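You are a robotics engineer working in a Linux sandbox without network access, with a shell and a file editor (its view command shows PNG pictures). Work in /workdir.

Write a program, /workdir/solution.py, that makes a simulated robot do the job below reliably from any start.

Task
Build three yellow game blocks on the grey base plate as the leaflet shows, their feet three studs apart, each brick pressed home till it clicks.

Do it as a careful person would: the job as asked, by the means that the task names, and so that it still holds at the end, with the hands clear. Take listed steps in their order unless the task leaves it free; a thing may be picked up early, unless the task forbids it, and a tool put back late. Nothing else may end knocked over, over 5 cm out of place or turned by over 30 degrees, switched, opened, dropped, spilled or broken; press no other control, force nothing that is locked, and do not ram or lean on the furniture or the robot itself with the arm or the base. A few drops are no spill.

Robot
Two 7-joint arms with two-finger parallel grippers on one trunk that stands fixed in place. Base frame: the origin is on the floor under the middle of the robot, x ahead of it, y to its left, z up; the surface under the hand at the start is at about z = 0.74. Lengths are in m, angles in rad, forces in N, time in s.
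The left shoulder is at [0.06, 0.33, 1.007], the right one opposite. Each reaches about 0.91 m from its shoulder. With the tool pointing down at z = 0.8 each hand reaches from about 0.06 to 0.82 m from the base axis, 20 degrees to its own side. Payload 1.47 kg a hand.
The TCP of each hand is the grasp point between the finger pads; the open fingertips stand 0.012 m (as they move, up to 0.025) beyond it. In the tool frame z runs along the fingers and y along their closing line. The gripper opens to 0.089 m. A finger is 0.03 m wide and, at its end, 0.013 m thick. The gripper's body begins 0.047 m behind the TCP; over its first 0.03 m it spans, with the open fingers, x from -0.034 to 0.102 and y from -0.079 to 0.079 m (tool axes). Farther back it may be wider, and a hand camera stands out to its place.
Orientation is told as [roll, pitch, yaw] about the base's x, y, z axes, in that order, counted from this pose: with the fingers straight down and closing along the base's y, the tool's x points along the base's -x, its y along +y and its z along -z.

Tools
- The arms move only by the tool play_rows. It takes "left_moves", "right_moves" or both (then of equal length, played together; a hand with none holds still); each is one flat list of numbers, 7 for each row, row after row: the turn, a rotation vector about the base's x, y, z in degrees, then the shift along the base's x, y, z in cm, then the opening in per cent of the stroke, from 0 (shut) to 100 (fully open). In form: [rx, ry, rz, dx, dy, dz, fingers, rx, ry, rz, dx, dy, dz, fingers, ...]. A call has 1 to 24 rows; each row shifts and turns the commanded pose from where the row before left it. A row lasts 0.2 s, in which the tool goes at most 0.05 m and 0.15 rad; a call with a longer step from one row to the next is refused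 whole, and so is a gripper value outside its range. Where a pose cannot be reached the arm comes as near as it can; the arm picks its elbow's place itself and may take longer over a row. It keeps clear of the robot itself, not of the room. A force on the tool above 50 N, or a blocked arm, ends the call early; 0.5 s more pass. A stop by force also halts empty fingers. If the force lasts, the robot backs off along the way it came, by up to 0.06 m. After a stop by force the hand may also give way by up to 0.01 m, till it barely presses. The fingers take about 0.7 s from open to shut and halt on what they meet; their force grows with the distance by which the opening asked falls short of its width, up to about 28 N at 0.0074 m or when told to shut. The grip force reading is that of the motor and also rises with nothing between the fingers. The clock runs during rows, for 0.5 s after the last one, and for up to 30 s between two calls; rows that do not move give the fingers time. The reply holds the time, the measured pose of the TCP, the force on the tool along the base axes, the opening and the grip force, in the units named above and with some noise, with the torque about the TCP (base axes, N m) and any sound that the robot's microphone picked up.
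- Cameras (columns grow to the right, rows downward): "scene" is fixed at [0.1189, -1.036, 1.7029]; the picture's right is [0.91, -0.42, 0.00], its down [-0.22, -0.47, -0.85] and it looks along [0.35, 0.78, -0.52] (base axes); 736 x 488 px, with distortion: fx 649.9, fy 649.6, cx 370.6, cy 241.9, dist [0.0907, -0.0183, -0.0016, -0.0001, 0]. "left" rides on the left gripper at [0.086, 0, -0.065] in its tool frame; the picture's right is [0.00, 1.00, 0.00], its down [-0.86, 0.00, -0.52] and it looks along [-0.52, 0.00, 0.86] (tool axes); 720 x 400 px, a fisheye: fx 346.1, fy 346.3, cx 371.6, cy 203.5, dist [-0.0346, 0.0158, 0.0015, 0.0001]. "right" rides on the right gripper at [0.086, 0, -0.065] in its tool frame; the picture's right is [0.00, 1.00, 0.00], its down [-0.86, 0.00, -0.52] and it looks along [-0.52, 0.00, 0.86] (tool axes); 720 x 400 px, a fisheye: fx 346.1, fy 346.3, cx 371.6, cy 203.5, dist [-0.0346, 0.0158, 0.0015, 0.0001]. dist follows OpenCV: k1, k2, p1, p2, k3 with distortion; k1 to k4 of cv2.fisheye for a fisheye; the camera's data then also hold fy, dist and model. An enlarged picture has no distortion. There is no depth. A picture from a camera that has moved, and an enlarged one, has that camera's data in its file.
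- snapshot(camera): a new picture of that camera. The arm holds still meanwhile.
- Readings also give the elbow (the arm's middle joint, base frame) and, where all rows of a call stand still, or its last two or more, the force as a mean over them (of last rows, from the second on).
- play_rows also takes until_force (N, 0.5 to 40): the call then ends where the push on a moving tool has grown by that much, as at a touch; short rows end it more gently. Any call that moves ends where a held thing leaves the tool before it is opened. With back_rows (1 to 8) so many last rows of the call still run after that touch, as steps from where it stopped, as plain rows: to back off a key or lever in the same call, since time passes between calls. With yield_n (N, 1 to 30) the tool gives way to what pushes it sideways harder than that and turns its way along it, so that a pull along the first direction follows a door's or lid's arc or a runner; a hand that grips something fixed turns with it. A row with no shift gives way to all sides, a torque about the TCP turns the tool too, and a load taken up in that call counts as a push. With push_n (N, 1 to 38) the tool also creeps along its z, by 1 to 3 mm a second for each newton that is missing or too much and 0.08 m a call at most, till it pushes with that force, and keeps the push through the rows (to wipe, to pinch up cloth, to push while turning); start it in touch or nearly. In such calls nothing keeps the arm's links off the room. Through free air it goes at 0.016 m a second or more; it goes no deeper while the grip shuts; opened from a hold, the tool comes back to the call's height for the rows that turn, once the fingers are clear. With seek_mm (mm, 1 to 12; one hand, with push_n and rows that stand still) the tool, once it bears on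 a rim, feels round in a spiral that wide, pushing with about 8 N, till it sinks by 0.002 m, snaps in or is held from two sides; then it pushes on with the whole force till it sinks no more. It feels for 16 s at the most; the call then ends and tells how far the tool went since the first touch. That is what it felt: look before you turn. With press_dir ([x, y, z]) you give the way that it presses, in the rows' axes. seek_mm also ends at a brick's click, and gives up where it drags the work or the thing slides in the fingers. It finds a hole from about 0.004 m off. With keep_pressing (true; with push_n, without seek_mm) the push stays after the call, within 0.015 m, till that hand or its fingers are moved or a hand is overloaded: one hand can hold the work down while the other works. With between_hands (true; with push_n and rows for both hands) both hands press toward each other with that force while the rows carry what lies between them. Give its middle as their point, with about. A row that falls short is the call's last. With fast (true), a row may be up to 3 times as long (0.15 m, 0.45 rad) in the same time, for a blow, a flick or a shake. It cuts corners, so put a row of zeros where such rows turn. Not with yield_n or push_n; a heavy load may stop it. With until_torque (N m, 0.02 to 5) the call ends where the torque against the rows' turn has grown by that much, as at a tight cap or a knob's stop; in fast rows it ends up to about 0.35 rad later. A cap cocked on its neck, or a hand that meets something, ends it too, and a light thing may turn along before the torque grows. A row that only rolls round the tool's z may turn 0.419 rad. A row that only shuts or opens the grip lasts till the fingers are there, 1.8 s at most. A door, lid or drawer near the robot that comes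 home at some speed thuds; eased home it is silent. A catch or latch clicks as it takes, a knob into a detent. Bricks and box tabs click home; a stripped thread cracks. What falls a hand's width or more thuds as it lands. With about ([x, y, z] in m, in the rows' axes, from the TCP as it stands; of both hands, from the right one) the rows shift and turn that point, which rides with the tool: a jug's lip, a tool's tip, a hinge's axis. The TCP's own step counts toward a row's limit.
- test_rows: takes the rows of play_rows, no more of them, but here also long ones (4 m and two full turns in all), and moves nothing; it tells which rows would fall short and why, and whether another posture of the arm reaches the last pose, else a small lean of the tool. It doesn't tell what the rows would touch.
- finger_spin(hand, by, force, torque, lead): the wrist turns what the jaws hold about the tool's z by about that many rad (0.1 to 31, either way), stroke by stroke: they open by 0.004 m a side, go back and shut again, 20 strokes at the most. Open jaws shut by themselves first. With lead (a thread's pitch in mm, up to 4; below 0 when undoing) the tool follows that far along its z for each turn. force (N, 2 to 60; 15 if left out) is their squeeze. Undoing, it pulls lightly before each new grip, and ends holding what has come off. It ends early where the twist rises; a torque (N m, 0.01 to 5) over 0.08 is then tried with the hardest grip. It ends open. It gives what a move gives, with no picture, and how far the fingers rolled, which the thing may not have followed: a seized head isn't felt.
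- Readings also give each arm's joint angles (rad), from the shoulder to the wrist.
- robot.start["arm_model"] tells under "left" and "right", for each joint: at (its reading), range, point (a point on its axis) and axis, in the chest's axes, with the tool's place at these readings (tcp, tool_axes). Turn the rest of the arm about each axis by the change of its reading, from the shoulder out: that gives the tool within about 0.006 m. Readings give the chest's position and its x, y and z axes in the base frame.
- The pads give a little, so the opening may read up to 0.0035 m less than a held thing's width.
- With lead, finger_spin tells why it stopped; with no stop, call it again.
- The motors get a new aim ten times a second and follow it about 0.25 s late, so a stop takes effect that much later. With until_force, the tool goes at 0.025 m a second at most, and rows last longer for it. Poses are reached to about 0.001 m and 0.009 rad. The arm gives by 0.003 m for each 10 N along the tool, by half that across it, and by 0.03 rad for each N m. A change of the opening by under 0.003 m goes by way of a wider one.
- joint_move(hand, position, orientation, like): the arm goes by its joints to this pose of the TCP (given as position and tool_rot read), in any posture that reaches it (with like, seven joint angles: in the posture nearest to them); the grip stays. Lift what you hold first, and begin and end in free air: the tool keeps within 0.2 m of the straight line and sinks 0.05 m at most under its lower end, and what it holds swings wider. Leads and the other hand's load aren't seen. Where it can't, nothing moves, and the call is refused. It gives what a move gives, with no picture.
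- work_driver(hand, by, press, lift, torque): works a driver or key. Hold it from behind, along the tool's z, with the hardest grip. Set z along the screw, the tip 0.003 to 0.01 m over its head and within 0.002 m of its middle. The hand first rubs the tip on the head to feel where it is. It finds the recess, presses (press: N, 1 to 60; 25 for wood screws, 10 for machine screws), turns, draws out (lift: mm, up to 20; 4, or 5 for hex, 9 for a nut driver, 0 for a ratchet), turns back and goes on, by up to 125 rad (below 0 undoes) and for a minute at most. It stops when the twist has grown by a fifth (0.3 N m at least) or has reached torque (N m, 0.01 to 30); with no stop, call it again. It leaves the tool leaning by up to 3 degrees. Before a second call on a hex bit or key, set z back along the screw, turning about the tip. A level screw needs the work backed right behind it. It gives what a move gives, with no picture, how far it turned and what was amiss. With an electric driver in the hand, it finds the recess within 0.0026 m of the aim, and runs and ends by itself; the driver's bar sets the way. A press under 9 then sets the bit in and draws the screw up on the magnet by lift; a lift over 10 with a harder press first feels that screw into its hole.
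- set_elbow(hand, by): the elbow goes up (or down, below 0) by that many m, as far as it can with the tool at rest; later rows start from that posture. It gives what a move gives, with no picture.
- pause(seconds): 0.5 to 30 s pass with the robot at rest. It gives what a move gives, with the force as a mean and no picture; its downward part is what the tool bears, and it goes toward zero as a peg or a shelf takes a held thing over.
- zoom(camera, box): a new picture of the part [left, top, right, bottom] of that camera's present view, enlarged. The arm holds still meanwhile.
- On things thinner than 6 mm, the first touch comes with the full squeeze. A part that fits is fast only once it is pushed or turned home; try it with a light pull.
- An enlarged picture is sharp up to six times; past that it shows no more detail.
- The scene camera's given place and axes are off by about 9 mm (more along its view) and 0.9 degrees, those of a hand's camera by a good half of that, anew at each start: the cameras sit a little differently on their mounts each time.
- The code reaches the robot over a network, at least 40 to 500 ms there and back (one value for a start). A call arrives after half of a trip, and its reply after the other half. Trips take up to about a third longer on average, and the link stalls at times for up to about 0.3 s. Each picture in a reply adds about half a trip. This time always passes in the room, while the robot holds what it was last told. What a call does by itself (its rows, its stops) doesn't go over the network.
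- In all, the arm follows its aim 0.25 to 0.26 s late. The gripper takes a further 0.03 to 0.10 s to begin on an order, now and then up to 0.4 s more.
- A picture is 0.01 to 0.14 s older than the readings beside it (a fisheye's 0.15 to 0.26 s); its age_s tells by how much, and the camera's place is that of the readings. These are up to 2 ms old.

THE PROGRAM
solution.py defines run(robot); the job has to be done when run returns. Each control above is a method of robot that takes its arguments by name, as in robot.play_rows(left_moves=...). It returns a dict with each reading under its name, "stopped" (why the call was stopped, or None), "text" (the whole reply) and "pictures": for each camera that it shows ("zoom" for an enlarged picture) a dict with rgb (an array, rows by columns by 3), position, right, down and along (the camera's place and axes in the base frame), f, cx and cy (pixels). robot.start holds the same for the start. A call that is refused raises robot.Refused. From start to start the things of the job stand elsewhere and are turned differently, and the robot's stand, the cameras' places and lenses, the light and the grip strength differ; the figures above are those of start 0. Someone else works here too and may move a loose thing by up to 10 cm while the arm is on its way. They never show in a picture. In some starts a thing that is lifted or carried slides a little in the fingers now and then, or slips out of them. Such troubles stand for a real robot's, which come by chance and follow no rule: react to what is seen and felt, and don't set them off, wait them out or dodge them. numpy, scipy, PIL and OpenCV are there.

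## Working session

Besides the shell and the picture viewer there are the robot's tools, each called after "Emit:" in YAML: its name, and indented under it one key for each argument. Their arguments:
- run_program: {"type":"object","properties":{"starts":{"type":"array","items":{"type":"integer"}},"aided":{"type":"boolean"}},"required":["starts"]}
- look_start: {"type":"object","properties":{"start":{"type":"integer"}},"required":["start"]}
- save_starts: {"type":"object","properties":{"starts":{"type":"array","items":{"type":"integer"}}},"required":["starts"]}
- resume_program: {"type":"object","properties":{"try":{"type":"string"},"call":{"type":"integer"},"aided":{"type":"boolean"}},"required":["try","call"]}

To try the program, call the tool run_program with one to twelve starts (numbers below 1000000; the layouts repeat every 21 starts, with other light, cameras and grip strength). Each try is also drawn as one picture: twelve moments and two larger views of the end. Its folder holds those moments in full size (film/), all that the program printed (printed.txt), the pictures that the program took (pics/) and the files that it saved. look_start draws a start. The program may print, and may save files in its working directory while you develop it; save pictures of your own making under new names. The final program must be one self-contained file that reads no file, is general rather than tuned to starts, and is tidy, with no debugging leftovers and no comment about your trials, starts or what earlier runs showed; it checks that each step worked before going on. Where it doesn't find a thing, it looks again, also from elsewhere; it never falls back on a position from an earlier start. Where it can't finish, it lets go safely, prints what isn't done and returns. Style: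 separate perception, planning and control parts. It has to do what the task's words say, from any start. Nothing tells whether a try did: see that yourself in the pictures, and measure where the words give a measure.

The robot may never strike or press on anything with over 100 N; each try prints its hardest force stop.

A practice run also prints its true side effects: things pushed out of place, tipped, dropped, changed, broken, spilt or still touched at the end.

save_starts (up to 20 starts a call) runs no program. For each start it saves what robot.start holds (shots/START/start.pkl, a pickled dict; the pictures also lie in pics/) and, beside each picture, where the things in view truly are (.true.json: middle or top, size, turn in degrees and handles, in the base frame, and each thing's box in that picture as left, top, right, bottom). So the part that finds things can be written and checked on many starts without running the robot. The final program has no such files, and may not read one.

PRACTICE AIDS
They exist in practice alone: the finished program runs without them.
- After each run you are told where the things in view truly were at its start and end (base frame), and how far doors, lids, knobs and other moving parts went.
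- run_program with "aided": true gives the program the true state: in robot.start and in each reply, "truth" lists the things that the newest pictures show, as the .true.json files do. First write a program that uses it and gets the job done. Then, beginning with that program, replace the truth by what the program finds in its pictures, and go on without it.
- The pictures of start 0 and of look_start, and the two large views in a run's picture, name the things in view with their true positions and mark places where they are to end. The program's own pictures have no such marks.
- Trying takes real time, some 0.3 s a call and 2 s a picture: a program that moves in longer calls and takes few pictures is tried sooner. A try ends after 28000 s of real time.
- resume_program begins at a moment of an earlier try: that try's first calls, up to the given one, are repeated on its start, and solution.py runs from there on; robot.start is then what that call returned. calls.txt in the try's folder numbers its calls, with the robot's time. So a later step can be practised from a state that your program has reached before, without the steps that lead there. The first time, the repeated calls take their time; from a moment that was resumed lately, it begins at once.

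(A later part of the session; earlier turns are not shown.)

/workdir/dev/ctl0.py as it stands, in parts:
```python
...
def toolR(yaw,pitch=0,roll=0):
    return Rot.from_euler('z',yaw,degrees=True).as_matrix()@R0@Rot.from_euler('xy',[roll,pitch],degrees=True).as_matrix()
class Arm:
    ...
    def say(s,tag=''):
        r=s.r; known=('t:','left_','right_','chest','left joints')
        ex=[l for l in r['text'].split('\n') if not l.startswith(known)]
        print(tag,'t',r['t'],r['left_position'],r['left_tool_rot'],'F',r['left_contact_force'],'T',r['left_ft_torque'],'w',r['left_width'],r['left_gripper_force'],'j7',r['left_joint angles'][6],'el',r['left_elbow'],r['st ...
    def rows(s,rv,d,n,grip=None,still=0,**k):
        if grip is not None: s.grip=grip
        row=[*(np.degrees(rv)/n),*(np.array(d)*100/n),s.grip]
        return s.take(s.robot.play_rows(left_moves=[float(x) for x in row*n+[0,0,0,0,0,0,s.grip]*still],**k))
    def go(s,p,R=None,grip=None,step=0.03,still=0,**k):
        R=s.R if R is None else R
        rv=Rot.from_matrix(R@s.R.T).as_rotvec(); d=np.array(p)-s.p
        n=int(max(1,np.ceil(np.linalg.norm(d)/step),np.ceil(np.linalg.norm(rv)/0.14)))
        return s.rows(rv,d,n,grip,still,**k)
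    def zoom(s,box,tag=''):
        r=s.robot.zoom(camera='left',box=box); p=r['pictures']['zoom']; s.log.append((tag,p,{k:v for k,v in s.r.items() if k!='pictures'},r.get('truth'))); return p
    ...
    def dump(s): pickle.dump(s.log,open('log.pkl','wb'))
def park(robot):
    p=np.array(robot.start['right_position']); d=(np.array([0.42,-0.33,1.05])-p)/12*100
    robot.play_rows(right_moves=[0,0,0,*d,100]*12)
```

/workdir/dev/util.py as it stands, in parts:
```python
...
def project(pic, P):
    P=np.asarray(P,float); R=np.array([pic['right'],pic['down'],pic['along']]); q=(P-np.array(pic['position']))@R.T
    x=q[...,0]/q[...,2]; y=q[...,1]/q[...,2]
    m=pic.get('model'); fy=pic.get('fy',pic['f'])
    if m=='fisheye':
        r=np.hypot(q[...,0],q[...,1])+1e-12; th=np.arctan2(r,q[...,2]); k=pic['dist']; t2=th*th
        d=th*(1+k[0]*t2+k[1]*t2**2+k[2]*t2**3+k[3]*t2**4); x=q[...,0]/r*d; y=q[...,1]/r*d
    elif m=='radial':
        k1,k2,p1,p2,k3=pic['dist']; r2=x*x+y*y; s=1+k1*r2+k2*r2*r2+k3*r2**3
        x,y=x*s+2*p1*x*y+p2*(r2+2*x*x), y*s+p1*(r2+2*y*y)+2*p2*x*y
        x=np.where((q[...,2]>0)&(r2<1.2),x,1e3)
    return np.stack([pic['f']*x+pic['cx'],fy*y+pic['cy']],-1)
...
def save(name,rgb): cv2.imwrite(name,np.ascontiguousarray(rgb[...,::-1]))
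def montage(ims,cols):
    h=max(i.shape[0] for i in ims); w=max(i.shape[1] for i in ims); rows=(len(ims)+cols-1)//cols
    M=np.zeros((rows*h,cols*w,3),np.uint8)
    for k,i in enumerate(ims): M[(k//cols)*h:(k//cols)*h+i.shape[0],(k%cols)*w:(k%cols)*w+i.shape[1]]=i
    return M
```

```bash
cd /workdir
cat > dev/p_geom.py <<'EOF'
"""Build three game blocks from yellow 2x4 bricks on the grey base plate, as the leaflet shows.

The left arm does the work, guided by its hand camera.  The file has five parts: geometry,
perception, planning, control and the job itself.  Lengths are in m and angles in rad.
"""
import itertools

import cv2
import numpy as np
from scipy.spatial.transform import Rotation

# ============================================================================================
# Geometry
# ============================================================================================

PITCH = 0.008
STUD_RADIUS = 0.0024
STUD_HEIGHT = 0.0017
BRICK = np.array([0.0318, 0.0158, 0.0096])
PLATE = np.array([0.1598, 0.0478, 0.0032])
NOMINAL_TABLE_Z = 0.74

TOOL_DOWN = np.diag([-1.0, 1.0, -1.0])
UP = np.array([0.0, 0.0, 1.0])


def pose(position=(0, 0, 0), rotation=None):
    """A 4x4 transform."""
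    T = np.eye(4)
    T[:3, 3] = position
    if rotation is not None:
        T[:3, :3] = rotation
    return T


def turn(rotvec):
    return Rotation.from_rotvec(rotvec).as_matrix()


def rotvec_of(R):
    return Rotation.from_matrix(R[:3, :3]).as_rotvec()


def flat_pose(x, y, z, yaw):
    return pose((x, y, z), turn([0, 0, yaw]))


def small_pose(v):
    """The transform of a shift v[:3] and a rotation vector v[3:]."""
    return pose(v[:3], turn(v[3:]))


def inverse(T):
    return pose(-T[:3, :3].T @ T[:3, 3], T[:3, :3].T)


def apply(T, points):
    return np.asarray(points) @ T[:3, :3].T + T[:3, 3]


def yaw_of(T):
    return np.arctan2(T[1, 0], T[0, 0])


def wrap(angle, period=2 * np.pi):
    return (angle + period / 2) % period - period / 2


def lifted(T, height):
    return pose((0, 0, height)) @ T


def fingertip_reach(width):
    """How far the fingertips stand beyond the TCP at an opening; they swing on links."""
    return 0.055 * np.sqrt(1 - ((width - 0.018) / 0.11) ** 2) - 0.030


class Box:
    """A cuboid given by two opposite corners in a frame."""

    def __init__(self, low, high, frame=None):
        low, high = np.asarray(low, float), np.asarray(high, float)
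        self.half = np.abs(high - low) / 2
        self.frame = (np.eye(4) if frame is None else frame) @ pose((low + high) / 2)

    def moved(self, T):
        return Box(-self.half, self.half, T @ self.frame)

    def corners(self):
        return apply(self.frame, np.array(list(itertools.product((-1, 1), repeat=3))) * self.half)

    def distance(self, points):
        """Signed distance of points from the surface."""
        q = np.abs(apply(inverse(self.frame), points)) - self.half
        return np.linalg.norm(np.maximum(q, 0), axis=-1) + np.minimum(q.max(axis=-1), 0)

    def hides(self, eye, points):
        """Which points lie behind the box as seen from eye."""
        back = inverse(self.frame)
        origin = apply(back, eye)
        ray = apply(back, points) - origin
        ray = np.where(np.abs(ray) < 1e-9, 1e-9, ray)
        a, b = (-self.half - origin) / ray, (self.half - origin) / ray
        enter, leave = np.minimum(a, b).max(axis=-1), np.maximum(a, b).min(axis=-1)
        return (enter < leave) & (enter < 1) & (leave > 0)


class Shape:
    """A studded part, origin in the middle of its underside, with points on its edges.

    Each point has the edge's tangent and the normals of the two faces that meet there.
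    """

    def __init__(self, size, columns, rows, spacing, per_stud):
        self.size = size
        parts = []
        centre, half = UP * size[2] / 2, size / 2
        for axis in range(3):
            i, j = (axis + 1) % 3, (axis + 2) % 3
            count = max(1, int(size[axis] / spacing))
            for si, sj in itertools.product((-1, 1), repeat=2):
                tangent, n1, n2 = np.eye(3)[axis], si * np.eye(3)[i], sj * np.eye(3)[j]
                for s in ((np.arange(count) + 0.5) / count - 0.5) * (size[axis] - 0.001):
                    parts.append((centre + (n1 + n2) * half + s * tangent, tangent, n1, n2, 0))
        self.studs = np.array([((c - (columns - 1) / 2) * PITCH, (r - (rows - 1) / 2) * PITCH, size[2])
                               for c in range(columns) for r in range(rows)])
        for stud in self.studs:
            for a in (np.arange(per_stud) + 0.5) * 2 * np.pi / per_stud:
                out = np.array([np.cos(a), np.sin(a), 0])
                rim = stud + STUD_RADIUS * out
                parts.append((rim + UP * STUD_HEIGHT, np.cross(UP, out), UP, UP, 1))
        self.points, self.tangents, self.normal1, self.normal2, on_stud = map(np.array, zip(*parts))
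        self.on_stud = on_stud.astype(bool)

    def box(self, T, grow=0.0, studs=False):
        x, y, z = self.size
        return Box((-x / 2 - grow, -y / 2 - grow, -grow),
                   (x / 2 + grow, y / 2 + grow, z + grow + studs * STUD_HEIGHT), T)


BRICK_SHAPE = Shape(BRICK, 4, 2, 0.001, 20)
PLATE_SHAPE = Shape(PLATE, 20, 6, 0.002, 12)
EOF
cat > dev/p_view.py <<'EOF'


# ============================================================================================
# Perception
# ============================================================================================

_TILT = np.arcsin(0.5176)
NOMINAL_MOUNT = pose((0.086, 0, -0.0647), np.array([[0, -np.cos(_TILT), -np.sin(_TILT)],
                                                    [1, 0, 0],
                                                    [0, -np.sin(_TILT), np.cos(_TILT)]]))


class View:
    """A picture of the hand camera, with the tool's pose and opening when it was taken."""

    def __init__(self, picture, mount, width):
        axes = np.array([picture["right"], picture["down"], picture["along"]]).T
        u, _, vt = np.linalg.svd(axes)
        self.tool = pose(picture["position"], u @ vt) @ inverse(NOMINAL_MOUNT)
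        self.mount = mount
        self.width = width
        self.focal = np.array([picture["f"], picture.get("fy", picture["f"])])
        self.centre = np.array([picture["cx"], picture["cy"]])
        self.fisheye = np.array(picture["dist"]) if picture.get("model") == "fisheye" else None
        self.rgb = cv2.GaussianBlur(np.asarray(picture["rgb"], np.float32), (0, 0), 0.8)
        self.log = np.log(self.rgb + 12)
        self._orientation = {}

    @property
    def camera(self):
        return self.tool @ self.mount

    @property
    def eye(self):
        return self.camera[:3, 3]

    def project(self, points):
        q = apply(inverse(self.camera), points)
        if self.fisheye is None:
            xy = q[..., :2] / np.maximum(q[..., 2:], 1e-4)
        else:
            r = np.linalg.norm(q[..., :2], axis=-1, keepdims=True) + 1e-12
            theta = np.arctan2(r, q[..., 2:])
            xy = q[..., :2] / r * theta * np.polyval([*self.fisheye[::-1], 1], theta ** 2)
        return xy * self.focal + self.centre

    def inside(self, uv, margin=2):
        h, w = self.rgb.shape[:2]
        ok = (uv > margin).all(axis=-1) & (uv < (w - 1 - margin, h - 1 - margin)).all(axis=-1)
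        if self.fisheye is not None:
            ok &= np.linalg.norm((uv - self.centre) / self.focal, axis=-1) < 0.98
        return ok

    def sample(self, image, uv):
        """Bilinear values of image at the pixels uv (any shape)."""
        flat = np.asarray(uv, np.float32).reshape(-1, 2)
        count = len(flat)
        flat = np.resize(flat, (count // 1024 + 1, 1024, 2)) if count else np.zeros((1, 1, 2), np.float32)
        out = cv2.remap(image, flat, None, cv2.INTER_LINEAR, borderMode=cv2.BORDER_REPLICATE)
        return out.reshape(-1, *image.shape[2:])[:count].reshape(*uv.shape[:-1], *image.shape[2:])

    def orientation(self, blur):
        """The local direction of edges as (cos, sin) of twice the angle, whatever their contrast."""
        if blur not in self._orientation:
            gx = cv2.Sobel(self.log, cv2.CV_32F, 1, 0, scale=1 / 8)
            gy = cv2.Sobel(self.log, cv2.CV_32F, 0, 1, scale=1 / 8)
            xx, yy, xy = (gx * gx).sum(axis=2), (gy * gy).sum(axis=2), (gx * gy).sum(axis=2)
            field = np.dstack([xx - yy, 2 * xy]) / (xx + yy + 0.03 ** 2)[..., None]
            self._orientation[blur] = cv2.GaussianBlur(field, (0, 0), blur)
        return self._orientation[blur]

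    def finger_boxes(self, grow=0.001):
        gap, tip = self.width / 2, fingertip_reach(self.width)
        boxes = []
        for side in (-1, 1):
            boxes.append(Box((-0.016 - grow, side * (gap - grow), tip + grow),
                             (0.016 + grow, side * (gap + 0.015), tip - 0.045), self.tool))
            boxes.append(Box((-0.019, side * (gap - grow), tip - 0.035),
                             (0.019, side * (gap + 0.035), -0.07), self.tool))
        return boxes

    def shows(self, points, boxes=(), margin=2):
        """Which points are in the picture and hidden neither by the fingers nor by the boxes."""
        ok = self.inside(self.project(points), margin)
        for box in (*self.finger_boxes(), *boxes):
            ok &= ~box.hides(self.eye, points)
        return ok


class Outline:
    """The edge points of some parts that a view should show, in the frame of their owner."""

    def __init__(self, view, owner, parts, boxes=()):
        solids = [shape.box(owner @ T, grow=-0.0001) for shape, T in parts]
        points, tangents, on_stud, part_of = [], [], [], []
        for k, (shape, T) in enumerate(parts):
            world = owner @ T
            sight = apply(inverse(world), view.eye) - shape.points
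            sight /= np.linalg.norm(sight, axis=1, keepdims=True)
            ok = np.maximum((sight * shape.normal1).sum(1), (sight * shape.normal2).sum(1)) > 0.15
            others = [s.box(owner @ t, grow=0.0003, studs=True) for s, t in parts if t[2, 3] > T[2, 3] + 0.001]
            ok[ok] = view.shows(apply(world, shape.points[ok]), [*solids, *others, *boxes], margin=6)
            points.append(apply(T, shape.points[ok]))
            tangents.append(shape.tangents[ok] @ T[:3, :3].T)
            on_stud.append(shape.on_stud[ok])
            part_of.append(np.full(ok.sum(), k))
        self.view = view
        self.points, self.tangents = np.concatenate(points), np.concatenate(tangents)
        self.on_stud, self.part_of = np.concatenate(on_stud), np.concatenate(part_of)

    def pixels(self, owner):
        """The points' pixels and the edges' normals there."""
        uv = self.view.project(apply(owner, self.points))
        along = self.view.project(apply(owner, self.points + 1e-4 * self.tangents)) - uv
        along /= np.linalg.norm(along, axis=1, keepdims=True) + 1e-12
        return uv, along[:, ::-1] * (1, -1)

    def agreement(self, owner, blur=0.7):
        """Per point, how well the picture's edge direction agrees with the model's (-1 to 1)."""
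        uv, n = self.pixels(owner)
        doubled = np.stack([n[:, 0] ** 2 - n[:, 1] ** 2, 2 * n[:, 0] * n[:, 1]], axis=1)
        return (self.view.sample(self.view.orientation(blur), uv) * doubled).sum(axis=1)

    def scores(self, owner, candidates, blur, limit=400):
        """The mean agreement for many poses near owner."""
        pick = np.unique(np.linspace(0, len(self.points) - 1, limit).astype(int))
        n = self.pixels(owner)[1][pick]
        doubled = np.stack([n[:, 0] ** 2 - n[:, 1] ** 2, 2 * n[:, 0] * n[:, 1]], axis=1)
        world = np.einsum("kij,nj->kni", candidates[:, :3, :3], self.points[pick]) + candidates[:, None, :3, 3]
        return (self.view.sample(self.view.orientation(blur), self.view.project(world)) * doubled).sum(2).mean(1)

    def match(self, owner, reach):
        """Find the picture's edge across each point, within reach pixels."""
        uv, n = self.pixels(owner)
        steps = np.arange(-reach - 1.5, reach + 1.6, 0.5)
        line = uv[:, None] + steps[None, :, None] * n[:, None]
        along = (n[:, ::-1] * (1, -1))[:, None]
        profile = sum(self.view.sample(self.view.log, line + s * along) for s in (-1, 0, 1)) / 3
        slope = np.linalg.norm(profile[:, 2:] - profile[:, :-2], axis=2)
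        left, mid, right = slope[:, :-2], slope[:, 1:-1], slope[:, 2:]
        steps = steps[2:-2]
        merit = ((mid >= left) & (mid > right)) * mid / (mid + 0.05) * np.exp(-(steps / reach) ** 2)
        best = (np.arange(len(uv)), merit.argmax(axis=1))
        bend = np.minimum(left[best] - 2 * mid[best] + right[best], -1e-9)
        offset = steps[best[1]] + 0.25 * np.clip((left[best] - right[best]) / bend, -1, 1)
        self.normals, self.found = n, uv + offset[:, None] * n
        self.weights = (merit[best] > 0) * mid[best] ** 2 / (mid[best] ** 2 + 0.03 ** 2)

    def errors(self, owner):
        return ((self.view.project(apply(owner, self.points)) - self.found) * self.normals).sum(axis=1)


def fit_edges(outlines, place, spread, reaches=(5, 3, 2, 2)):
    """Fit parameters, a priori zero with the given spread, so that outlines lie on the pictures' edges.

    place(parameters, outline) gives the pose of an outline's owner.
    """
    spread = np.asarray(spread, float)
    x = np.zeros(len(spread))

    def errors(v):
        return np.concatenate([o.errors(place(v, o)) for o in outlines])

    for reach in reaches:
        for o in outlines:
            o.match(place(x, o), reach)
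        weights = np.concatenate([o.weights for o in outlines])
        e = errors(x)
        J = np.stack([(errors(x + d) - e) / 1e-5 for d in 1e-5 * np.eye(len(x))], axis=1) * spread
        step = np.zeros(len(x))
        for _ in range(6):
            w = 0.25 * weights / (1 + ((e + J @ step) / (0.3 * reach)) ** 2)
            step = -np.linalg.solve(J.T @ (J * w[:, None]) + np.eye(len(x)), J.T @ (w * e) + x / spread)
        x = x + step * spread
    return x


def best_shift(outline, owner, reach, step, yaws, blur):
    """The best of a grid of shifts and turns of owner in its own plane."""
    grid = np.arange(-reach, reach + step / 2, step)
    shifts = np.array([(x, y, 0) for x in grid for y in grid])
    best, best_score = owner, -np.inf
    for yaw in yaws:
        turned = owner @ flat_pose(0, 0, 0, yaw)
        candidates = np.repeat(turned[None], len(shifts), axis=0)
        candidates[:, :3, 3] = apply(owner, shifts)
        scores = outline.scores(turned, candidates, blur)
        if scores.max() > best_score:
            best, best_score = candidates[scores.argmax()], scores.max()
    return best
EOF
cat > dev/t_cal.py <<'EOF'
import sys,time; sys.path.insert(0,'dev')
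from util import *
exec(open('dev/p_geom.py').read()+open('dev/p_view.py').read())
np.set_printoptions(precision=3,suppress=True,linewidth=150)
def draw(o,T,im=None):
    im=(o.view.rgb.clip(0,255)).astype(np.uint8) if im is None else im
    for p in o.pixels(T)[0]: im[int(round(p[1])),int(round(p[0]))]=(255,0,0)
    return im
L=pickle.load(open('runs/005_start7/log.pkl','rb'))
views=[View(p,NOMINAL_MOUNT,r['left_width']) for t,p,r,tr in L if t=='cal']
T0=flat_pose(0.549,0.407,0.74,np.radians(92))
parts=[(PLATE_SHAPE,np.eye(4))]
Ts=[];ims=[]
for v in views:
    t=time.time()
    best=None
    for dz in (-0.006,-0.003,0,0.003,0.006):
        Tz=lifted(T0,dz)
        o=Outline(v,Tz,parts)
        T=best_shift(o,Tz,0.012,0.001,np.radians([-1,0,1]),1.5)
        o=Outline(v,T,parts); x=fit_edges([o],lambda x,o:T@small_pose(x),[.005]*3+[.02]*3); T=T@small_pose(x)
        sc=o.agreement(T); sc=sc[o.on_stud].mean()+sc[~o.on_stud].mean()
        if best is None or sc>best[0]: best=(sc,T,o)
    sc,T,o=best
    Ts.append(T); print(T[:3,3]*1000,np.degrees(rotvec_of(T@flat_pose(0,0,0,-np.pi/2))),sc,time.time()-t); ims.append(draw(o,T))
save('pics/v.png',montage(ims[:4],2))
from scipy.optimize import least_squares
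def res(x,V=None):
    M=NOMINAL_MOUNT@small_pose(x[:6]); P=T0@small_pose(x[6:12]); out=[]
    for v,T in zip(views,Ts):
        pts=np.array([[-.08,-.024,0],[-.08,.024,0],[-.02,0.024,0],[-.02,-0.024,0]])
        Tc=inverse(v.tool@NOMINAL_MOUNT)@T
        out.append(apply(v.tool@M@Tc,pts)-apply(P,pts))
    return np.array(out).ravel()*1000
s=least_squares(res,np.zeros(12),x_scale=1e-3,loss='soft_l1')
print(s.x[:3]*1000,np.degrees(s.x[3:6]),s.x[6:9]*1000,np.degrees(s.x[9:]))
print(res(s.x).reshape(-1,4,3).mean(1))
M=NOMINAL_MOUNT@small_pose(s.x[:6]); P=T0@small_pose(s.x[6:12])
for v in views: v.mount=M
os_=[Outline(v,P,parts) for v in views]
def place(x,o):
    o.view.mount=M@small_pose(x[:6]); return P@small_pose(x[6:])
x=fit_edges(os_,place,[.005]*3+[.02]*3+[.005]*3+[.02]*3)
print(x*1000)
for o in os_:
    T=place(x,o); y=fit_edges([o],lambda y,o:T@small_pose(y),[.005]*3+[.02]*3); e=o.errors(T@small_pose(y)); print(y[:3]*1000,np.degrees(y[3:]),np.median(abs(e)))
print((P@small_pose(x[6:]))[:3])
EOF
python3 dev/t_cal.py
```

```text
[549.344 405.624 740.96 ] [0.114 0.075 2.487] 1.5931945752654837 2.5715887546539307
[549.387 407.215 740.483] [0.104 0.092 2.46 ] 1.5493913360250136 2.6864013671875
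[548.494 408.069 740.649] [0.023 0.139 2.493] 1.6568781711158902 2.1558120250701904
[549.277 406.902 741.366] [-0.35   0.658  2.462] 1.5429092242191564 2.1532626152038574
[549.736 405.397 740.532] [ 0.038 -0.156  2.518] 1.4021502730576008 2.78714656829834
[548.319 404.682 740.712] [0.005 0.027 2.56 ] 1.59847214740774 2.38371205329895
[547.069 404.557 740.652] [ 0.042 -0.11   2.512] 1.433455005162305 2.7679789066314697
[548.764 404.888 740.697] [ 0.18  -0.044  2.444] 1.426597535940163 3.1062684059143066
[-0.387  1.176  1.493] [ 0.006 -0.094  0.432] [-0.702  0.799 -0.031] [0.105 0.06  0.081]
[[-0.124 -0.057  0.1  ]
 [-0.044  0.077 -0.324]
 [ 0.115 -0.063 -0.033]
 [-0.047  0.125  0.401]
 [ 0.095 -0.149  0.033]
 [-0.052  0.07  -0.064]
 [ 0.08  -0.036 -0.117]
 [-0.022  0.033  0.044]]
[ 0.143 -0.323  0.066 -1.149 -1.209  0.965  0.028 -0.163 -0.144 -1.019 -1.802 -2.109]
[-0.06   0.08   0.167] [0.091 0.036 0.029] 0.3870060789952917
[ 0.134  0.007 -0.233] [ 0.005  0.018 -0.022] 0.4511821014583068
[-0.021 -0.025 -0.046] [0.003 0.09  0.026] 0.3413213713713035
[ 0.187  0.069 -0.02 ] [ 1.15   0.42  -0.051] 0.4630590362741772
[-0.086  0.003  0.024] [0.041 0.095 0.098] 0.463357245908784
[-0.027  0.053  0.005] [0.104 0.063 0.094] 0.36467317899586355
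[-0.177 -0.054  0.066] [-0.049 -0.061  0.053] 0.3587916130198439
[-0.048  0.024  0.076] [0.054 0.037 0.023] 0.42159023714688626
[[-0.034 -0.999  0.001  0.548]
 [ 0.999 -0.034 -0.001  0.406]
 [ 0.001  0.001  1.     0.74 ]]
```

```bash
cd /workdir; cat >> dev/t_cal.py <<'EOF'
M=M@small_pose(x[:6]); P=P@small_pose(x[6:])
for v in views: v.mount=M
pickle.dump((M,P),open('dev/cal7.pkl','wb'))
def dims(shape,outs,Ts):
    # per-class offsets
    A=[];b=[];W=[]
    for o,T in zip(outs,Ts):
        o.match(T,3); e=o.errors(T); p0=o.points.copy()
        k=np.argmin(np.linalg.norm(p0[:,None,:2]-shape.studs[None,:,:2],axis=2),axis=1)
        rad=p0-shape.studs[k]; rad[:,2]=0; rad/=np.linalg.norm(rad,axis=1,keepdims=True)
        s=o.on_stud[:,None]
        D=[rad*s, UP*s, (~s)*(np.abs(p0[:,:1])>shape.size[0]/2-1e-5)*np.sign(p0)*[1,0,0], (~s)*(np.abs(p0[:,1:2])>shape.size[1]/2-1e-5)*np.sign(p0)*[0,1,0], (~s)*(p0[:,2:]>shape.size[2]-1e-5)*UP,(~s)*(p0[:,2:]<1e-5)*UP]
        J=[]
        for d in D:
            o.points=p0+1e-4*d; J.append((o.errors(T)-e)/0.1)
        o.points=p0
        A.append(np.array(J).T); b.append(e); W.append(o.weights)
    A=np.concatenate(A);b=np.concatenate(b);W=np.concatenate(W); y=np.zeros(6)
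    for i in range(20):
        w=W/(1+((b+A@y)/0.4)**2); y=-np.linalg.solve(A.T@(A*w[:,None])+np.eye(6)*1e-3,A.T@(w*b))
    print('radius,studtop,halfL,halfW,top,bottom (mm)',y,np.median(abs(b+A@y)))
os_=[Outline(v,P,parts) for v in views]
dims(PLATE_SHAPE,os_,[P]*8)
ims=[]
for k,box in ((0,(200,140,440,380)),(2,(300,130,540,370))):
    o=os_[k]; im=cv2.resize(o.view.rgb[box[1]:box[3],box[0]:box[2]].clip(0,255).astype(np.uint8),None,fx=4,fy=4,interpolation=cv2.INTER_CUBIC); im=cv2.convertScaleAbs(im,alpha=1.8)
    for p in (o.pixels(P)[0]-box[:2]+0.5)*4-0.5: cv2.circle(im,(int(round(p[0])),int(round(p[1]))),1,(255,0,0),-1)
    ims.append(im)
save('pics/v.png',montage(ims,2))
outs=[];Tb=[]
for c,yaw in (([0.6,0.357],77),([0.599,0.281],165)):
    T=flat_pose(*c,0.74,np.radians(yaw)); bp=[(BRICK_SHAPE,np.eye(4))]
    oo=[o for o in (Outline(v,T,bp) for v in views) if len(o.points)>150]
    T=best_shift(oo[0],T,0.003,0.0005,np.radians([-1,0,1]),1.5)
    y=fit_edges(oo,lambda y,o:T@small_pose(y),[.005]*3+[.001,.001,.02]); T=T@small_pose(y); print(T[:3,3],np.degrees(yaw_of(T)),len(oo))
    dims(BRICK_SHAPE,oo,[T]*len(oo))
EOF
python3 dev/t_cal.py | tail -6
```

```text
 [ 0.001  0.001  1.     0.74 ]]
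radius,studtop,halfL,halfW,top,bottom (mm) [-0.109 -0.041  0.09   0.039  0.069  0.555] 0.33182765914604045
[0.599 0.357 0.74 ] 76.83773956581669 7
radius,studtop,halfL,halfW,top,bottom (mm) [-0.077 -0.079  0.041  0.019  0.085  0.536] 0.32789585236121743
[0.598 0.281 0.74 ] 164.90391684150734 5
radius,studtop,halfL,halfW,top,bottom (mm) [-0.062 -0.098 -0.096  0.045  0.008  0.372] 0.35849184261031186
```

View /workdir/pics/v.png

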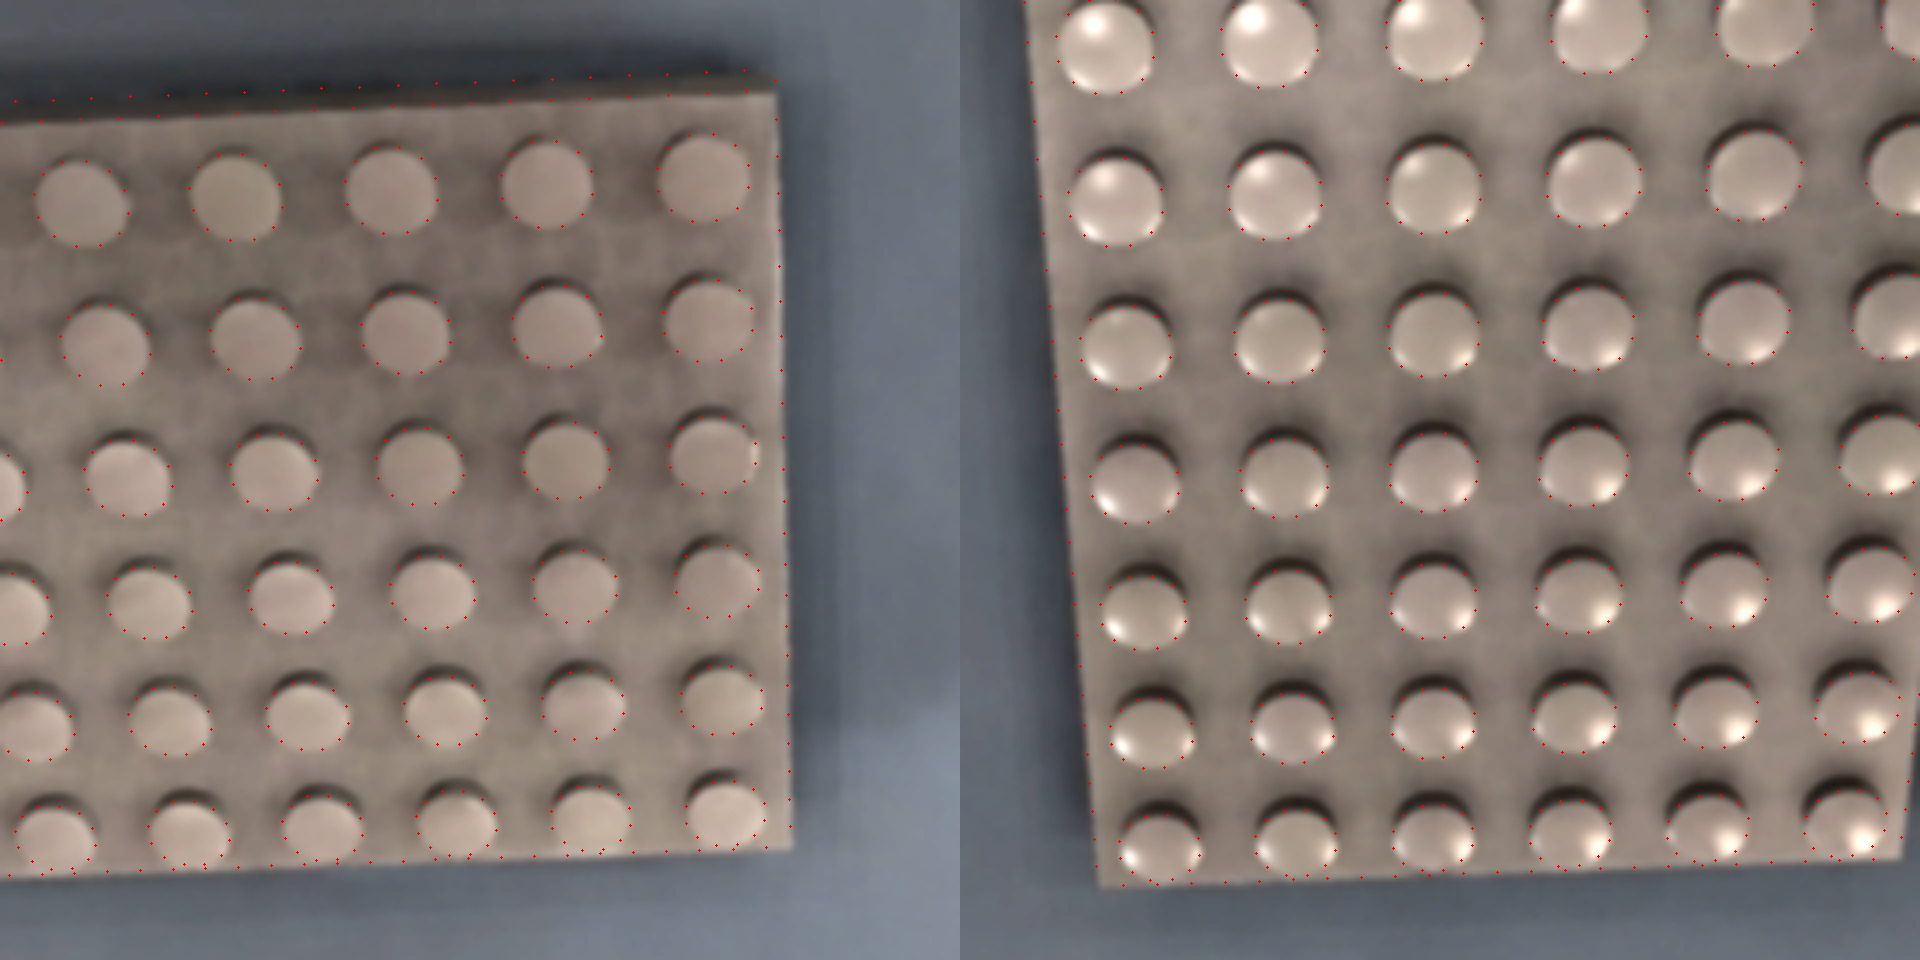

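```bash
cd /workdir; sed -i 's/^STUD_RADIUS = 0.0024/STUD_RADIUS = 0.00234/' dev/p_geom.py; python3 - <<'EOF'
import pickle,numpy as np
M,P=pickle.load(open('dev/cal7.pkl','rb'))
open('dev/exp_lib.py','w').write('''
M7=np.array(%r)
np.set_printoptions(precision=2,suppress=True,linewidth=150)
class X(Arm):
    def view(s,box=(230,110,510,390),tag=''):
        p=s.zoom(list(box),tag); v=View(p,M7,s.r['left_width']); s.v=v
        s.bias=v.tool[:3,3]-s.p; s.truth=s.log[-1][3]; return v
    def to(s,T,**k):
        return s.go(T[:3,3]-getattr(s,'bias',0),T[:3,:3],**k)
def fitflat(v,T,parts,reach=0.003,boxes=()):
    o=Outline(v,T,parts,boxes); T=best_shift(o,T,reach,0.0007,np.radians([-2,-1,0,1,2]),2.0)
    o=Outline(v,T,parts,boxes); x=fit_edges([o],lambda x,o:T@small_pose(x),[.003,.003,.0001,1e-4,1e-4,.03]); T=T@small_pose(x)
    return T,o.agreement(T).mean()
def fitheld(v,H):
    T=v.tool@H; parts=[(BRICK_SHAPE,np.eye(4))]
    o=Outline(v,T,parts); T=best_shift(o,T,0.003,0.0005,[0],2.0)
    o=Outline(v,T,parts); x=fit_edges([o],lambda x,o:T@small_pose(x),[.003,.003,.002,.05,.03,.03],(8,5,3,2,2)); T=T@small_pose(x)
    return inverse(v.tool)@T,o.agreement(T).mean()
def fmt(T): return str(T[:3,3]*1000)+str(np.degrees(rotvec_of(T)))
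def held_nominal(off,z=0.0275):
    return pose((off,0,z),np.array([[0,1.,0],[1,0,0],[0,0,-1]]))
def toolfor(B,H,near):
    c=[B@flat_pose(0,0,0,a)@inverse(H) for a in (0,np.pi)]
    return min(c,key=lambda T:np.linalg.norm(rotvec_of(T[:3,:3]@near.T)))
BP=[(BRICK_SHAPE,np.eye(4))]
def pick(a,c,yaw,off=0.0):
    B=flat_pose(*c,0.74,np.radians(yaw)); H=held_nominal(off)
    T=toolfor(B,H,toolR(-180)); a.to(lifted(T,0.06)); a.to(lifted(T,0.025),grip=50,still=3); v=a.view()
    B,q=fitflat(v,B,BP); T=toolfor(B,H,a.R); a.to(T,step=0.01); a.say('down')
    a.rows(np.zeros(3),[0,0,0],1,grip=0); a.say('shut'); v=a.view(); print('H on table',fmt(inverse(H)@fitheld(v,H)[0]),'pred',fmt(inverse(H)@inverse(v.tool)@B))
    a.rows(np.zeros(3),[0,0,0.03],3); v=a.view(); H2,q=fitheld(v,H); print('H lifted',fmt(inverse(H)@H2),q); return H2
'''%M.round(6).tolist())
EOF
cat > dev/mk.sh <<'EOF'
#!/bin/bash
cat dev/ctl0.py dev/p_geom.py dev/p_view.py dev/exp_lib.py - > solution.py
EOF
chmod +x dev/mk.sh; dev/mk.sh <<'EOF'
def run(robot):
    a=X(robot); park(robot)
    a.go([0.52,0.28,0.98],toolR(-90)); a.go([0.54,0.33,0.82],toolR(-180)); a.view(); 
    H=pick(a,[0.599,0.281],165)
    pl=[t for t in a.truth if 'plate' in t['name']]; print(pl)
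    P=flat_pose(*pl[0]['centre'][:2],0.74,np.radians(pl[0]['yaw']))
    slot=flat_pose(-0.056,0.008,0.0032,0)
    T=toolfor(P@slot,H,toolR(-180)); a.to(lifted(T,0.03)); a.to(lifted(T,0.007),still=2)
    for k in range(3):
        v=a.view(); H,q=fitheld(v,H); P,q2=fitflat(v,P,[(PLATE_SHAPE,np.eye(4))],boxes=[BRICK_SHAPE.box(v.tool@H,0.001,True)])
        T=toolfor(P@slot,H,a.R); print('err',fmt(inverse(T@H)@v.tool@H),q,q2,fmt(P)); 
        a.to(lifted(T,0.004),still=2); a.say('al')
    for k in range(14):
        a.rows(np.zeros(3),[0,0,-0.001],1,still=3); a.say('dn'); print('   ',(a.p+a.bias-T[:3,3])*1000)
        if abs(a.r['left_contact_force'][2])>28: break
    v=a.view(); H,q=fitheld(v,H); P,q2=fitflat(v,P,[(PLATE_SHAPE,np.eye(4))],boxes=[BRICK_SHAPE.box(v.tool@H,0.001,True)])
    T=toolfor(P@slot,H,a.R); print('err',fmt(inverse(T@H)@v.tool@H),q,q2,fmt(P),'H',fmt(inverse(held_nominal(0))@H))
    a.dump()
EOF
```

```text
(no output)
```

Emit:
run_program:
  starts: [7]
  aided: true

```text
start 7: the program ran to its end; ended at 47 s after 35 calls; force stops 0; side effects: block set is still touched; picture: runs/007_start7/film.png
truly, at the start (base frame, m): grey base plate middle [0.536, 0.332, 0.742], turned 91.0 degrees; yellow two-by-four brick middle [0.599, 0.202, 0.746], turned -159.0 degrees; yellow two-by-four brick middle [0.6, 0.357, 0.746], turned 77.0 degrees; yellow two-by-four brick middle [0.659, 0.389, 0.746], turned -117.0 degrees; yellow two-by-four brick middle [0.742, 0.534, 0.746], turned 20.0 degrees; yellow two-by-four brick middle [0.679, 0.476, 0.746], turned -176.0 degrees; yellow two-by-four brick middle [0.455, 0.15, 0.746], turned -77.0 degrees; yellow two-by-four brick middle [0.447, 0.267, 0.746], turned -18.0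 degrees; yellow two-by-four brick middle [0.493, 0.471, 0.746], turned 11.0 degrees; yellow two-by-four brick middle [0.667, 0.264, 0.746], turned -42.0 degrees; yellow two-by-four brick middle [0.515, 0.522, 0.746], turned -41.0 degrees; yellow two-by-four brick middle [0.762, 0.467, 0.746], turned -28.0 degrees; yellow two-by-four brick middle [0.693, 0.15, 0.746], turned -67.0 degrees; yellow two-by-four brick middle [0.599, 0.281, 0.746], turned 165.0 degrees; yellow two-by-four brick middle [0.678, 0.314, 0.746], turned 88.0 degrees; yellow two-by-four brick middle [0.736, 0.299, 0.746], turned 43.0 degrees
truly, at the end (base frame, m): grey base plate middle [0.537, 0.331, 0.742], turned 91.0 degrees; yellow two-by-four brick middle [0.599, 0.202, 0.746], turned -159.0 degrees; yellow two-by-four brick middle [0.6, 0.357, 0.746], turned 77.0 degrees; yellow two-by-four brick middle [0.659, 0.389, 0.746], turned -117.0 degrees; yellow two-by-four brick middle [0.742, 0.534, 0.746], turned 20.0 degrees; yellow two-by-four brick middle [0.679, 0.476, 0.746], turned -176.0 degrees; yellow two-by-four brick middle [0.455, 0.15, 0.746], turned -77.0 degrees; yellow two-by-four brick middle [0.447, 0.267, 0.746], turned -18.0 degrees; yellow two-by-four brick middle [0.493, 0.471, 0.746], turned 11.0 degrees; yellow two-by-four brick middle [0.667, 0.264, 0.746], turned -42.0 degrees; yellow two-by-four brick middle [0.515, 0.522, 0.746], turned -41.0 degrees; yellow two-by-four brick middle [0.762, 0.467, 0.746], turned -28.0 degrees; yellow two-by-four brick middle [0.693, 0.15, 0.746], turned -67.0 degrees; yellow two-by-four brick middle [0.531, 0.275, 0.75], turned 92.0 degrees; yellow two-by-four brick middle [0.678, 0.314, 0.746], turned 88.0 degrees; yellow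 two-by-four brick middle [0.736, 0.299, 0.746], turned 43.0 degrees
8]
dn t 30.2 [0.5287, 0.2751, 0.7729] [0.007, 0.005, -3.108] F [0.1, 0.9, 0.2] T [0.01, 0.03, 0.0] w 0.0321 20.3 j7 0.271 el [0.2064, 0.342, 1.2647] None []
    [ 0.39 -0.45  2.08]
dn t 31.6 [0.5287, 0.275, 0.772] [0.007, 0.007, -3.108] F [-0.6, -0.1, 0.5] T [0.03, 0.0, -0.04] w 0.0321 19.9 j7 0.272 el [0.2064, 0.342, 1.2647] None []
    [ 0.39 -0.55  1.18]
dn t 33.0 [0.5285, 0.275, 0.7719] [0.005, 0.008, -3.11] F [-0.4, 0.2, 2.7] T [0.04, -0.03, 0.02] w 0.0321 19.5 j7 0.274 el [0.2064, 0.342, 1.2647] None []
    [ 0.19 -0.55  1.08]
dn t 34.5 [0.5285, 0.275, 0.7719] [0.005, 0.008, -3.11] F [0.0, -0.4, 4.2] T [0.05, 0.0, -0.01] w 0.0321 19.6 j7 0.274 el [0.2064, 0.342, 1.2647] None []
    [ 0.19 -0.55  1.08]
dn t 35.9 [0.5287, 0.275, 0.7719] [0.004, 0.007, -3.108] F [-1.5, -0.4, 4.8] T [0.08, -0.02, 0.0] w 0.0321 20.0 j7 0.276 el [0.2064, 0.342, 1.2647] None []
    [ 0.39 -0.55  1.08]
dn t 37.3 [0.529, 0.275, 0.7719] [0.004, 0.008, -3.11] F [-0.4, -0.7, 5.3] T [0.05, -0.02, 0.01] w 0.0321 19.8 j7 0.276 el [0.2064, 0.342, 1.2647] None []
    [ 0.69 -0.55  1.08]
dn t 38.7 [0.529, 0.2749, 0.7719] [0.004, 0.01, -3.11] F [-2.0, -0.4, 7.5] T [0.11, 0.03, 0.05] w 0.0321 19.9 j7 0.279 el [0.2063, 0.3418, 1.2639] None []
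    [ 0.69 -0.65  1.08]
dn t 40.1 [0.5291, 0.2749, 0.7719] [0.002, 0.011, -3.108] F [-1.9, 0.1, 11.1] T [0.12, 0.06, 0.03] w 0.0321 19.8 j7 0.279 el [0.2063, 0.3418, 1.2639] None []
    [ 0.79 -0.65  1.08]
dn t 41.5 [0.5293, 0.2749, 0.7719] [0.004, 0.009, -3.11] F [-3.4, 0.5, 10.9] T [0.1, 0.11, 0.01] w 0.0321 20.0 j7 0.278 el [0.2096, 0.3428, 1.265] None []
    [ 0.99 -0.65  1.08]
dn t 43.0 [0.5297, 0.2749, 0.7719] [0.004, 0.011, -3.11] F [-4.0, 1.2, 13.9] T [0.06, 0.07, -0.02] w 0.0321 20.1 j7 0.278 el [0.2094, 0.3419, 1.2677] None []
    [ 1.39 -0.65  1.08]
dn t 44.4 [0.5298, 0.2749, 0.7718] [0.005, 0.012, -3.11] F [-4.3, 0.1, 17.5] T [0.01, 0.1, 0.0] w 0.0317 20.3 j7 0.276 el [0.2094, 0.3419, 1.2677] None []
    [ 1.49 -0.65  0.98]
dn t 45.8 [0.5299, 0.275, 0.7718] [0.005, 0.012, -3.11] F [-5.0, 0.0, 16.6] T [0.02, 0.08, -0.03] w 0.0317 20.0 j7 0.276 el [0.2094, 0.3419, 1.2677] None []
    [ 1.59 -0.55  0.98]
dn t 47.2 [0.5302, 0.2749, 0.7706] [0.005, 0.012, -3.11] F [-5.7, 0.7, 19.5] T [0.02, 0.14, -0.01] w 0.0317 20.0 j7 0.278 el [0.2112, 0.3455, 1.2643] None []
    [ 1.89 -0.65 -0.22]
err [0.38 0.37 0.98][-0.85  0.6  -0.12] 0.6851893049540333 0.832113221092501 [535.93 331.17 739.8 ][ 0.   -0.   91.42] H [-0.23 -0.35  1.01][-1.61  0.84 -0.53]
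```

```bash
cd /workdir; head -24 runs/007_start7/printed.txt | sed 's/el \[[^]]*\]//'; cat runs/007_start7/calls.txt | tr '\n' ';'
```

```text
down t 15.2 [0.5974, 0.2804, 0.767] [0.002, 0.007, -1.842] F [-0.3, 0.4, -0.9] T [0.0, 0.0, -0.03] w 0.044 0.0 j7 1.45  None []
shut t 16.2 [0.5974, 0.2804, 0.7671] [0.002, 0.007, -1.842] F [0.3, 0.3, 0.2] T [-0.04, 0.01, 0.01] w 0.0321 20.3 j7 1.45  None []
H on table [-0.13  0.35  0.14][-1.07  0.05 -0.39] pred [1.16 0.61 0.36][  -0.08   -0.68 -179.63]
H lifted [-0.17 -0.78 -0.89][-1.45  0.34 -0.58] 0.7428554312714276
[{'name': 'grey base plate', 'centre': [0.536, 0.332, 0.742], 'size': [0.16, 0.048, 0.005], 'yaw': 91.0, 'tilt': 0, 'foot_top_z': [0.74, 0.745]}]
err [0.42 1.58 7.24][ 1.24 -0.39 -0.71] 0.6689130491241596 0.836185711235892 [535.08 331.11 739.84][ 0.   -0.   91.38]
al t 23.9 [0.53, 0.2755, 0.7758] [-0.002, 0.007, -3.109] F [-0.9, -0.1, -0.1] T [0.01, -0.01, 0.02] w 0.0321 19.6 j7 0.281  None []
err [-0.51  1.35  4.75][-0.29  0.45 -0.17] 0.6688390213962925 0.8308103498193817 [534.88 331.31 739.76][ 0.   -0.   91.41]
al t 25.6 [0.5276, 0.2754, 0.7759] [0.009, 0.014, -3.1] F [0.4, -0.1, -1.3] T [-0.05, -0.03, 0.01] w 0.0321 20.1 j7 0.276  None []
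err [ 0.18 -0.56  5.08][ 0.31 -0.11  0.3 ] 0.673422202419469 0.8261973304848587 [534.68 331.42 739.88][ 0.    0.   91.38]
al t 27.4 [0.5277, 0.2752, 0.7737] [0.007, 0.005, -3.108] F [-0.7, 0.4, -0.5] T [-0.05, 0.0, 0.0] w 0.0321 19.8 j7 0.271  None []
dn t 28.8 [0.5277, 0.2752, 0.7737] [0.007, 0.005, -3.108] F [0.2, 0.2, 0.5] T [0.01, -0.01, 0.0] w 0.0321 19.8 j7 0.269  None []
    [-0.61 -0.35  2.88]
dn t 30.2 [0.5287, 0.2751, 0.7729] [0.007, 0.005, -3.108] F [0.1, 0.9, 0.2] T [0.01, 0.03, 0.0] w 0.0321 20.3 j7 0.271  None []
    [ 0.39 -0.45  2.08]
dn t 31.6 [0.5287, 0.275, 0.772] [0.007, 0.007, -3.108] F [-0.6, -0.1, 0.5] T [0.03, 0.0, -0.04] w 0.0321 19.9 j7 0.272  None []
    [ 0.39 -0.55  1.18]
dn t 33.0 [0.5285, 0.275, 0.7719] [0.005, 0.008, -3.11] F [-0.4, 0.2, 2.7] T [0.04, -0.03, 0.02] w 0.0321 19.5 j7 0.274  None []
    [ 0.19 -0.55  1.08]
dn t 34.5 [0.5285, 0.275, 0.7719] [0.005, 0.008, -3.11] F [0.0, -0.4, 4.2] T [0.05, 0.0, -0.01] w 0.0321 19.6 j7 0.274  None []
    [ 0.19 -0.55  1.08]
dn t 35.9 [0.5287, 0.275, 0.7719] [0.004, 0.007, -3.108] F [-1.5, -0.4, 4.8] T [0.08, -0.02, 0.0] w 0.0321 20.0 j7 0.276  None []
    [ 0.39 -0.55  1.08]
dn t 37.3 [0.529, 0.275, 0.7719] [0.004, 0.008, -3.11] F [-0.4, -0.7, 5.3] T [0.05, -0.02, 0.01] w 0.0321 19.8 j7 0.276  None []
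1 3.0 s play_rows;2 6.0 s play_rows;3 9.0 s play_rows;4 9.1 s zoom;5 11.9 s play_rows;6 13.5 s play_rows;7 13.6 s zoom;8 15.2 s play_rows;9 16.2 s play_rows;10 16.3 s zoom;11 17.8 s play_rows;12 17.9 s zoom;13 20.9 s play_rows;14 22.1 s play_rows;15 22.2 s zoom;16 23.9 s play_rows;17 24.0 s zoom;18 25.6 s play_rows;19 25.7 s zoom;20 27.4 s play_rows;21 28.8 s play_rows;22 30.2 s play_rows;23 31.6 s play_rows;24 33.0 s play_rows;25 34.5 s play_rows;26 35.9 s play_rows;27 37.3 s play_rows;28 38.7 s play_rows;29 40.1 s play_rows;30 41.5 s play_rows;31 43.0 s play_rows;32 44.4 s play_rows;33 45.8 s play_rows;34 47.2 s play_rows;35 47.3 s zoom;
```

```bash
cd /workdir; cat > dev/t_held.py <<'EOF'
import sys,time; sys.path.insert(0,'dev')
from util import *
exec(''.join(open('dev/'+f).read() for f in ('ctl0.py','p_geom.py','p_view.py','exp_lib.py')))
def crop(o,T,half=110,k=4):
    uv=o.pixels(T)[0]; c=uv.mean(0).astype(int); x0,y0=max(0,c[0]-half),max(0,c[1]-int(half*.75))
    im=cv2.resize(o.view.rgb[y0:y0+int(half*1.5),x0:x0+2*half].clip(0,255).astype(np.uint8),None,fx=k,fy=k,interpolation=cv2.INTER_CUBIC); im=cv2.convertScaleAbs(im,alpha=1.3)
    for p in (uv-(x0,y0)+0.5)*k-0.5: cv2.circle(im,(int(round(p[0])),int(round(p[1]))),1,(0,0,255),-1)
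    return im
if __name__=='__main__':
    L=pickle.load(open('runs/007_start7/log.pkl','rb'))
    ims=[]
    H0=held_nominal(0)
    for t,p,r,tr in L[2:]:
        v=View(p,M7,r['left_width']); H,q=fitheld(v,H0); print(fmt(inverse(H0)@H),q,p['f'])
        T=v.tool@H; o=Outline(v,T,BP); ims.append(crop(o,T,130,3))
    save('pics/v.png',montage([ims[0],ims[1],ims[4],ims[5]],2))
EOF
python3 dev/t_held.py
```

```text
[-0.13  0.35  0.14][-1.07  0.05 -0.39] 0.7624423027266454 738.2
[-0.17 -0.78 -0.89][-1.45  0.34 -0.58] 0.7428554312714276 738.2
[-0.11  0.09 -0.3 ][-0.19  0.03 -0.46] 0.66802165495449 738.2
[-0.14  0.16 -0.16][-0.77  0.18 -0.52] 0.6701836454345439 738.2
[-0.13  0.14 -0.26][-0.22  0.15 -0.54] 0.6722851612148548 738.2
[-0.14 -0.4   0.93][-1.49  0.44 -0.23] 0.6819028706066254 738.2
```

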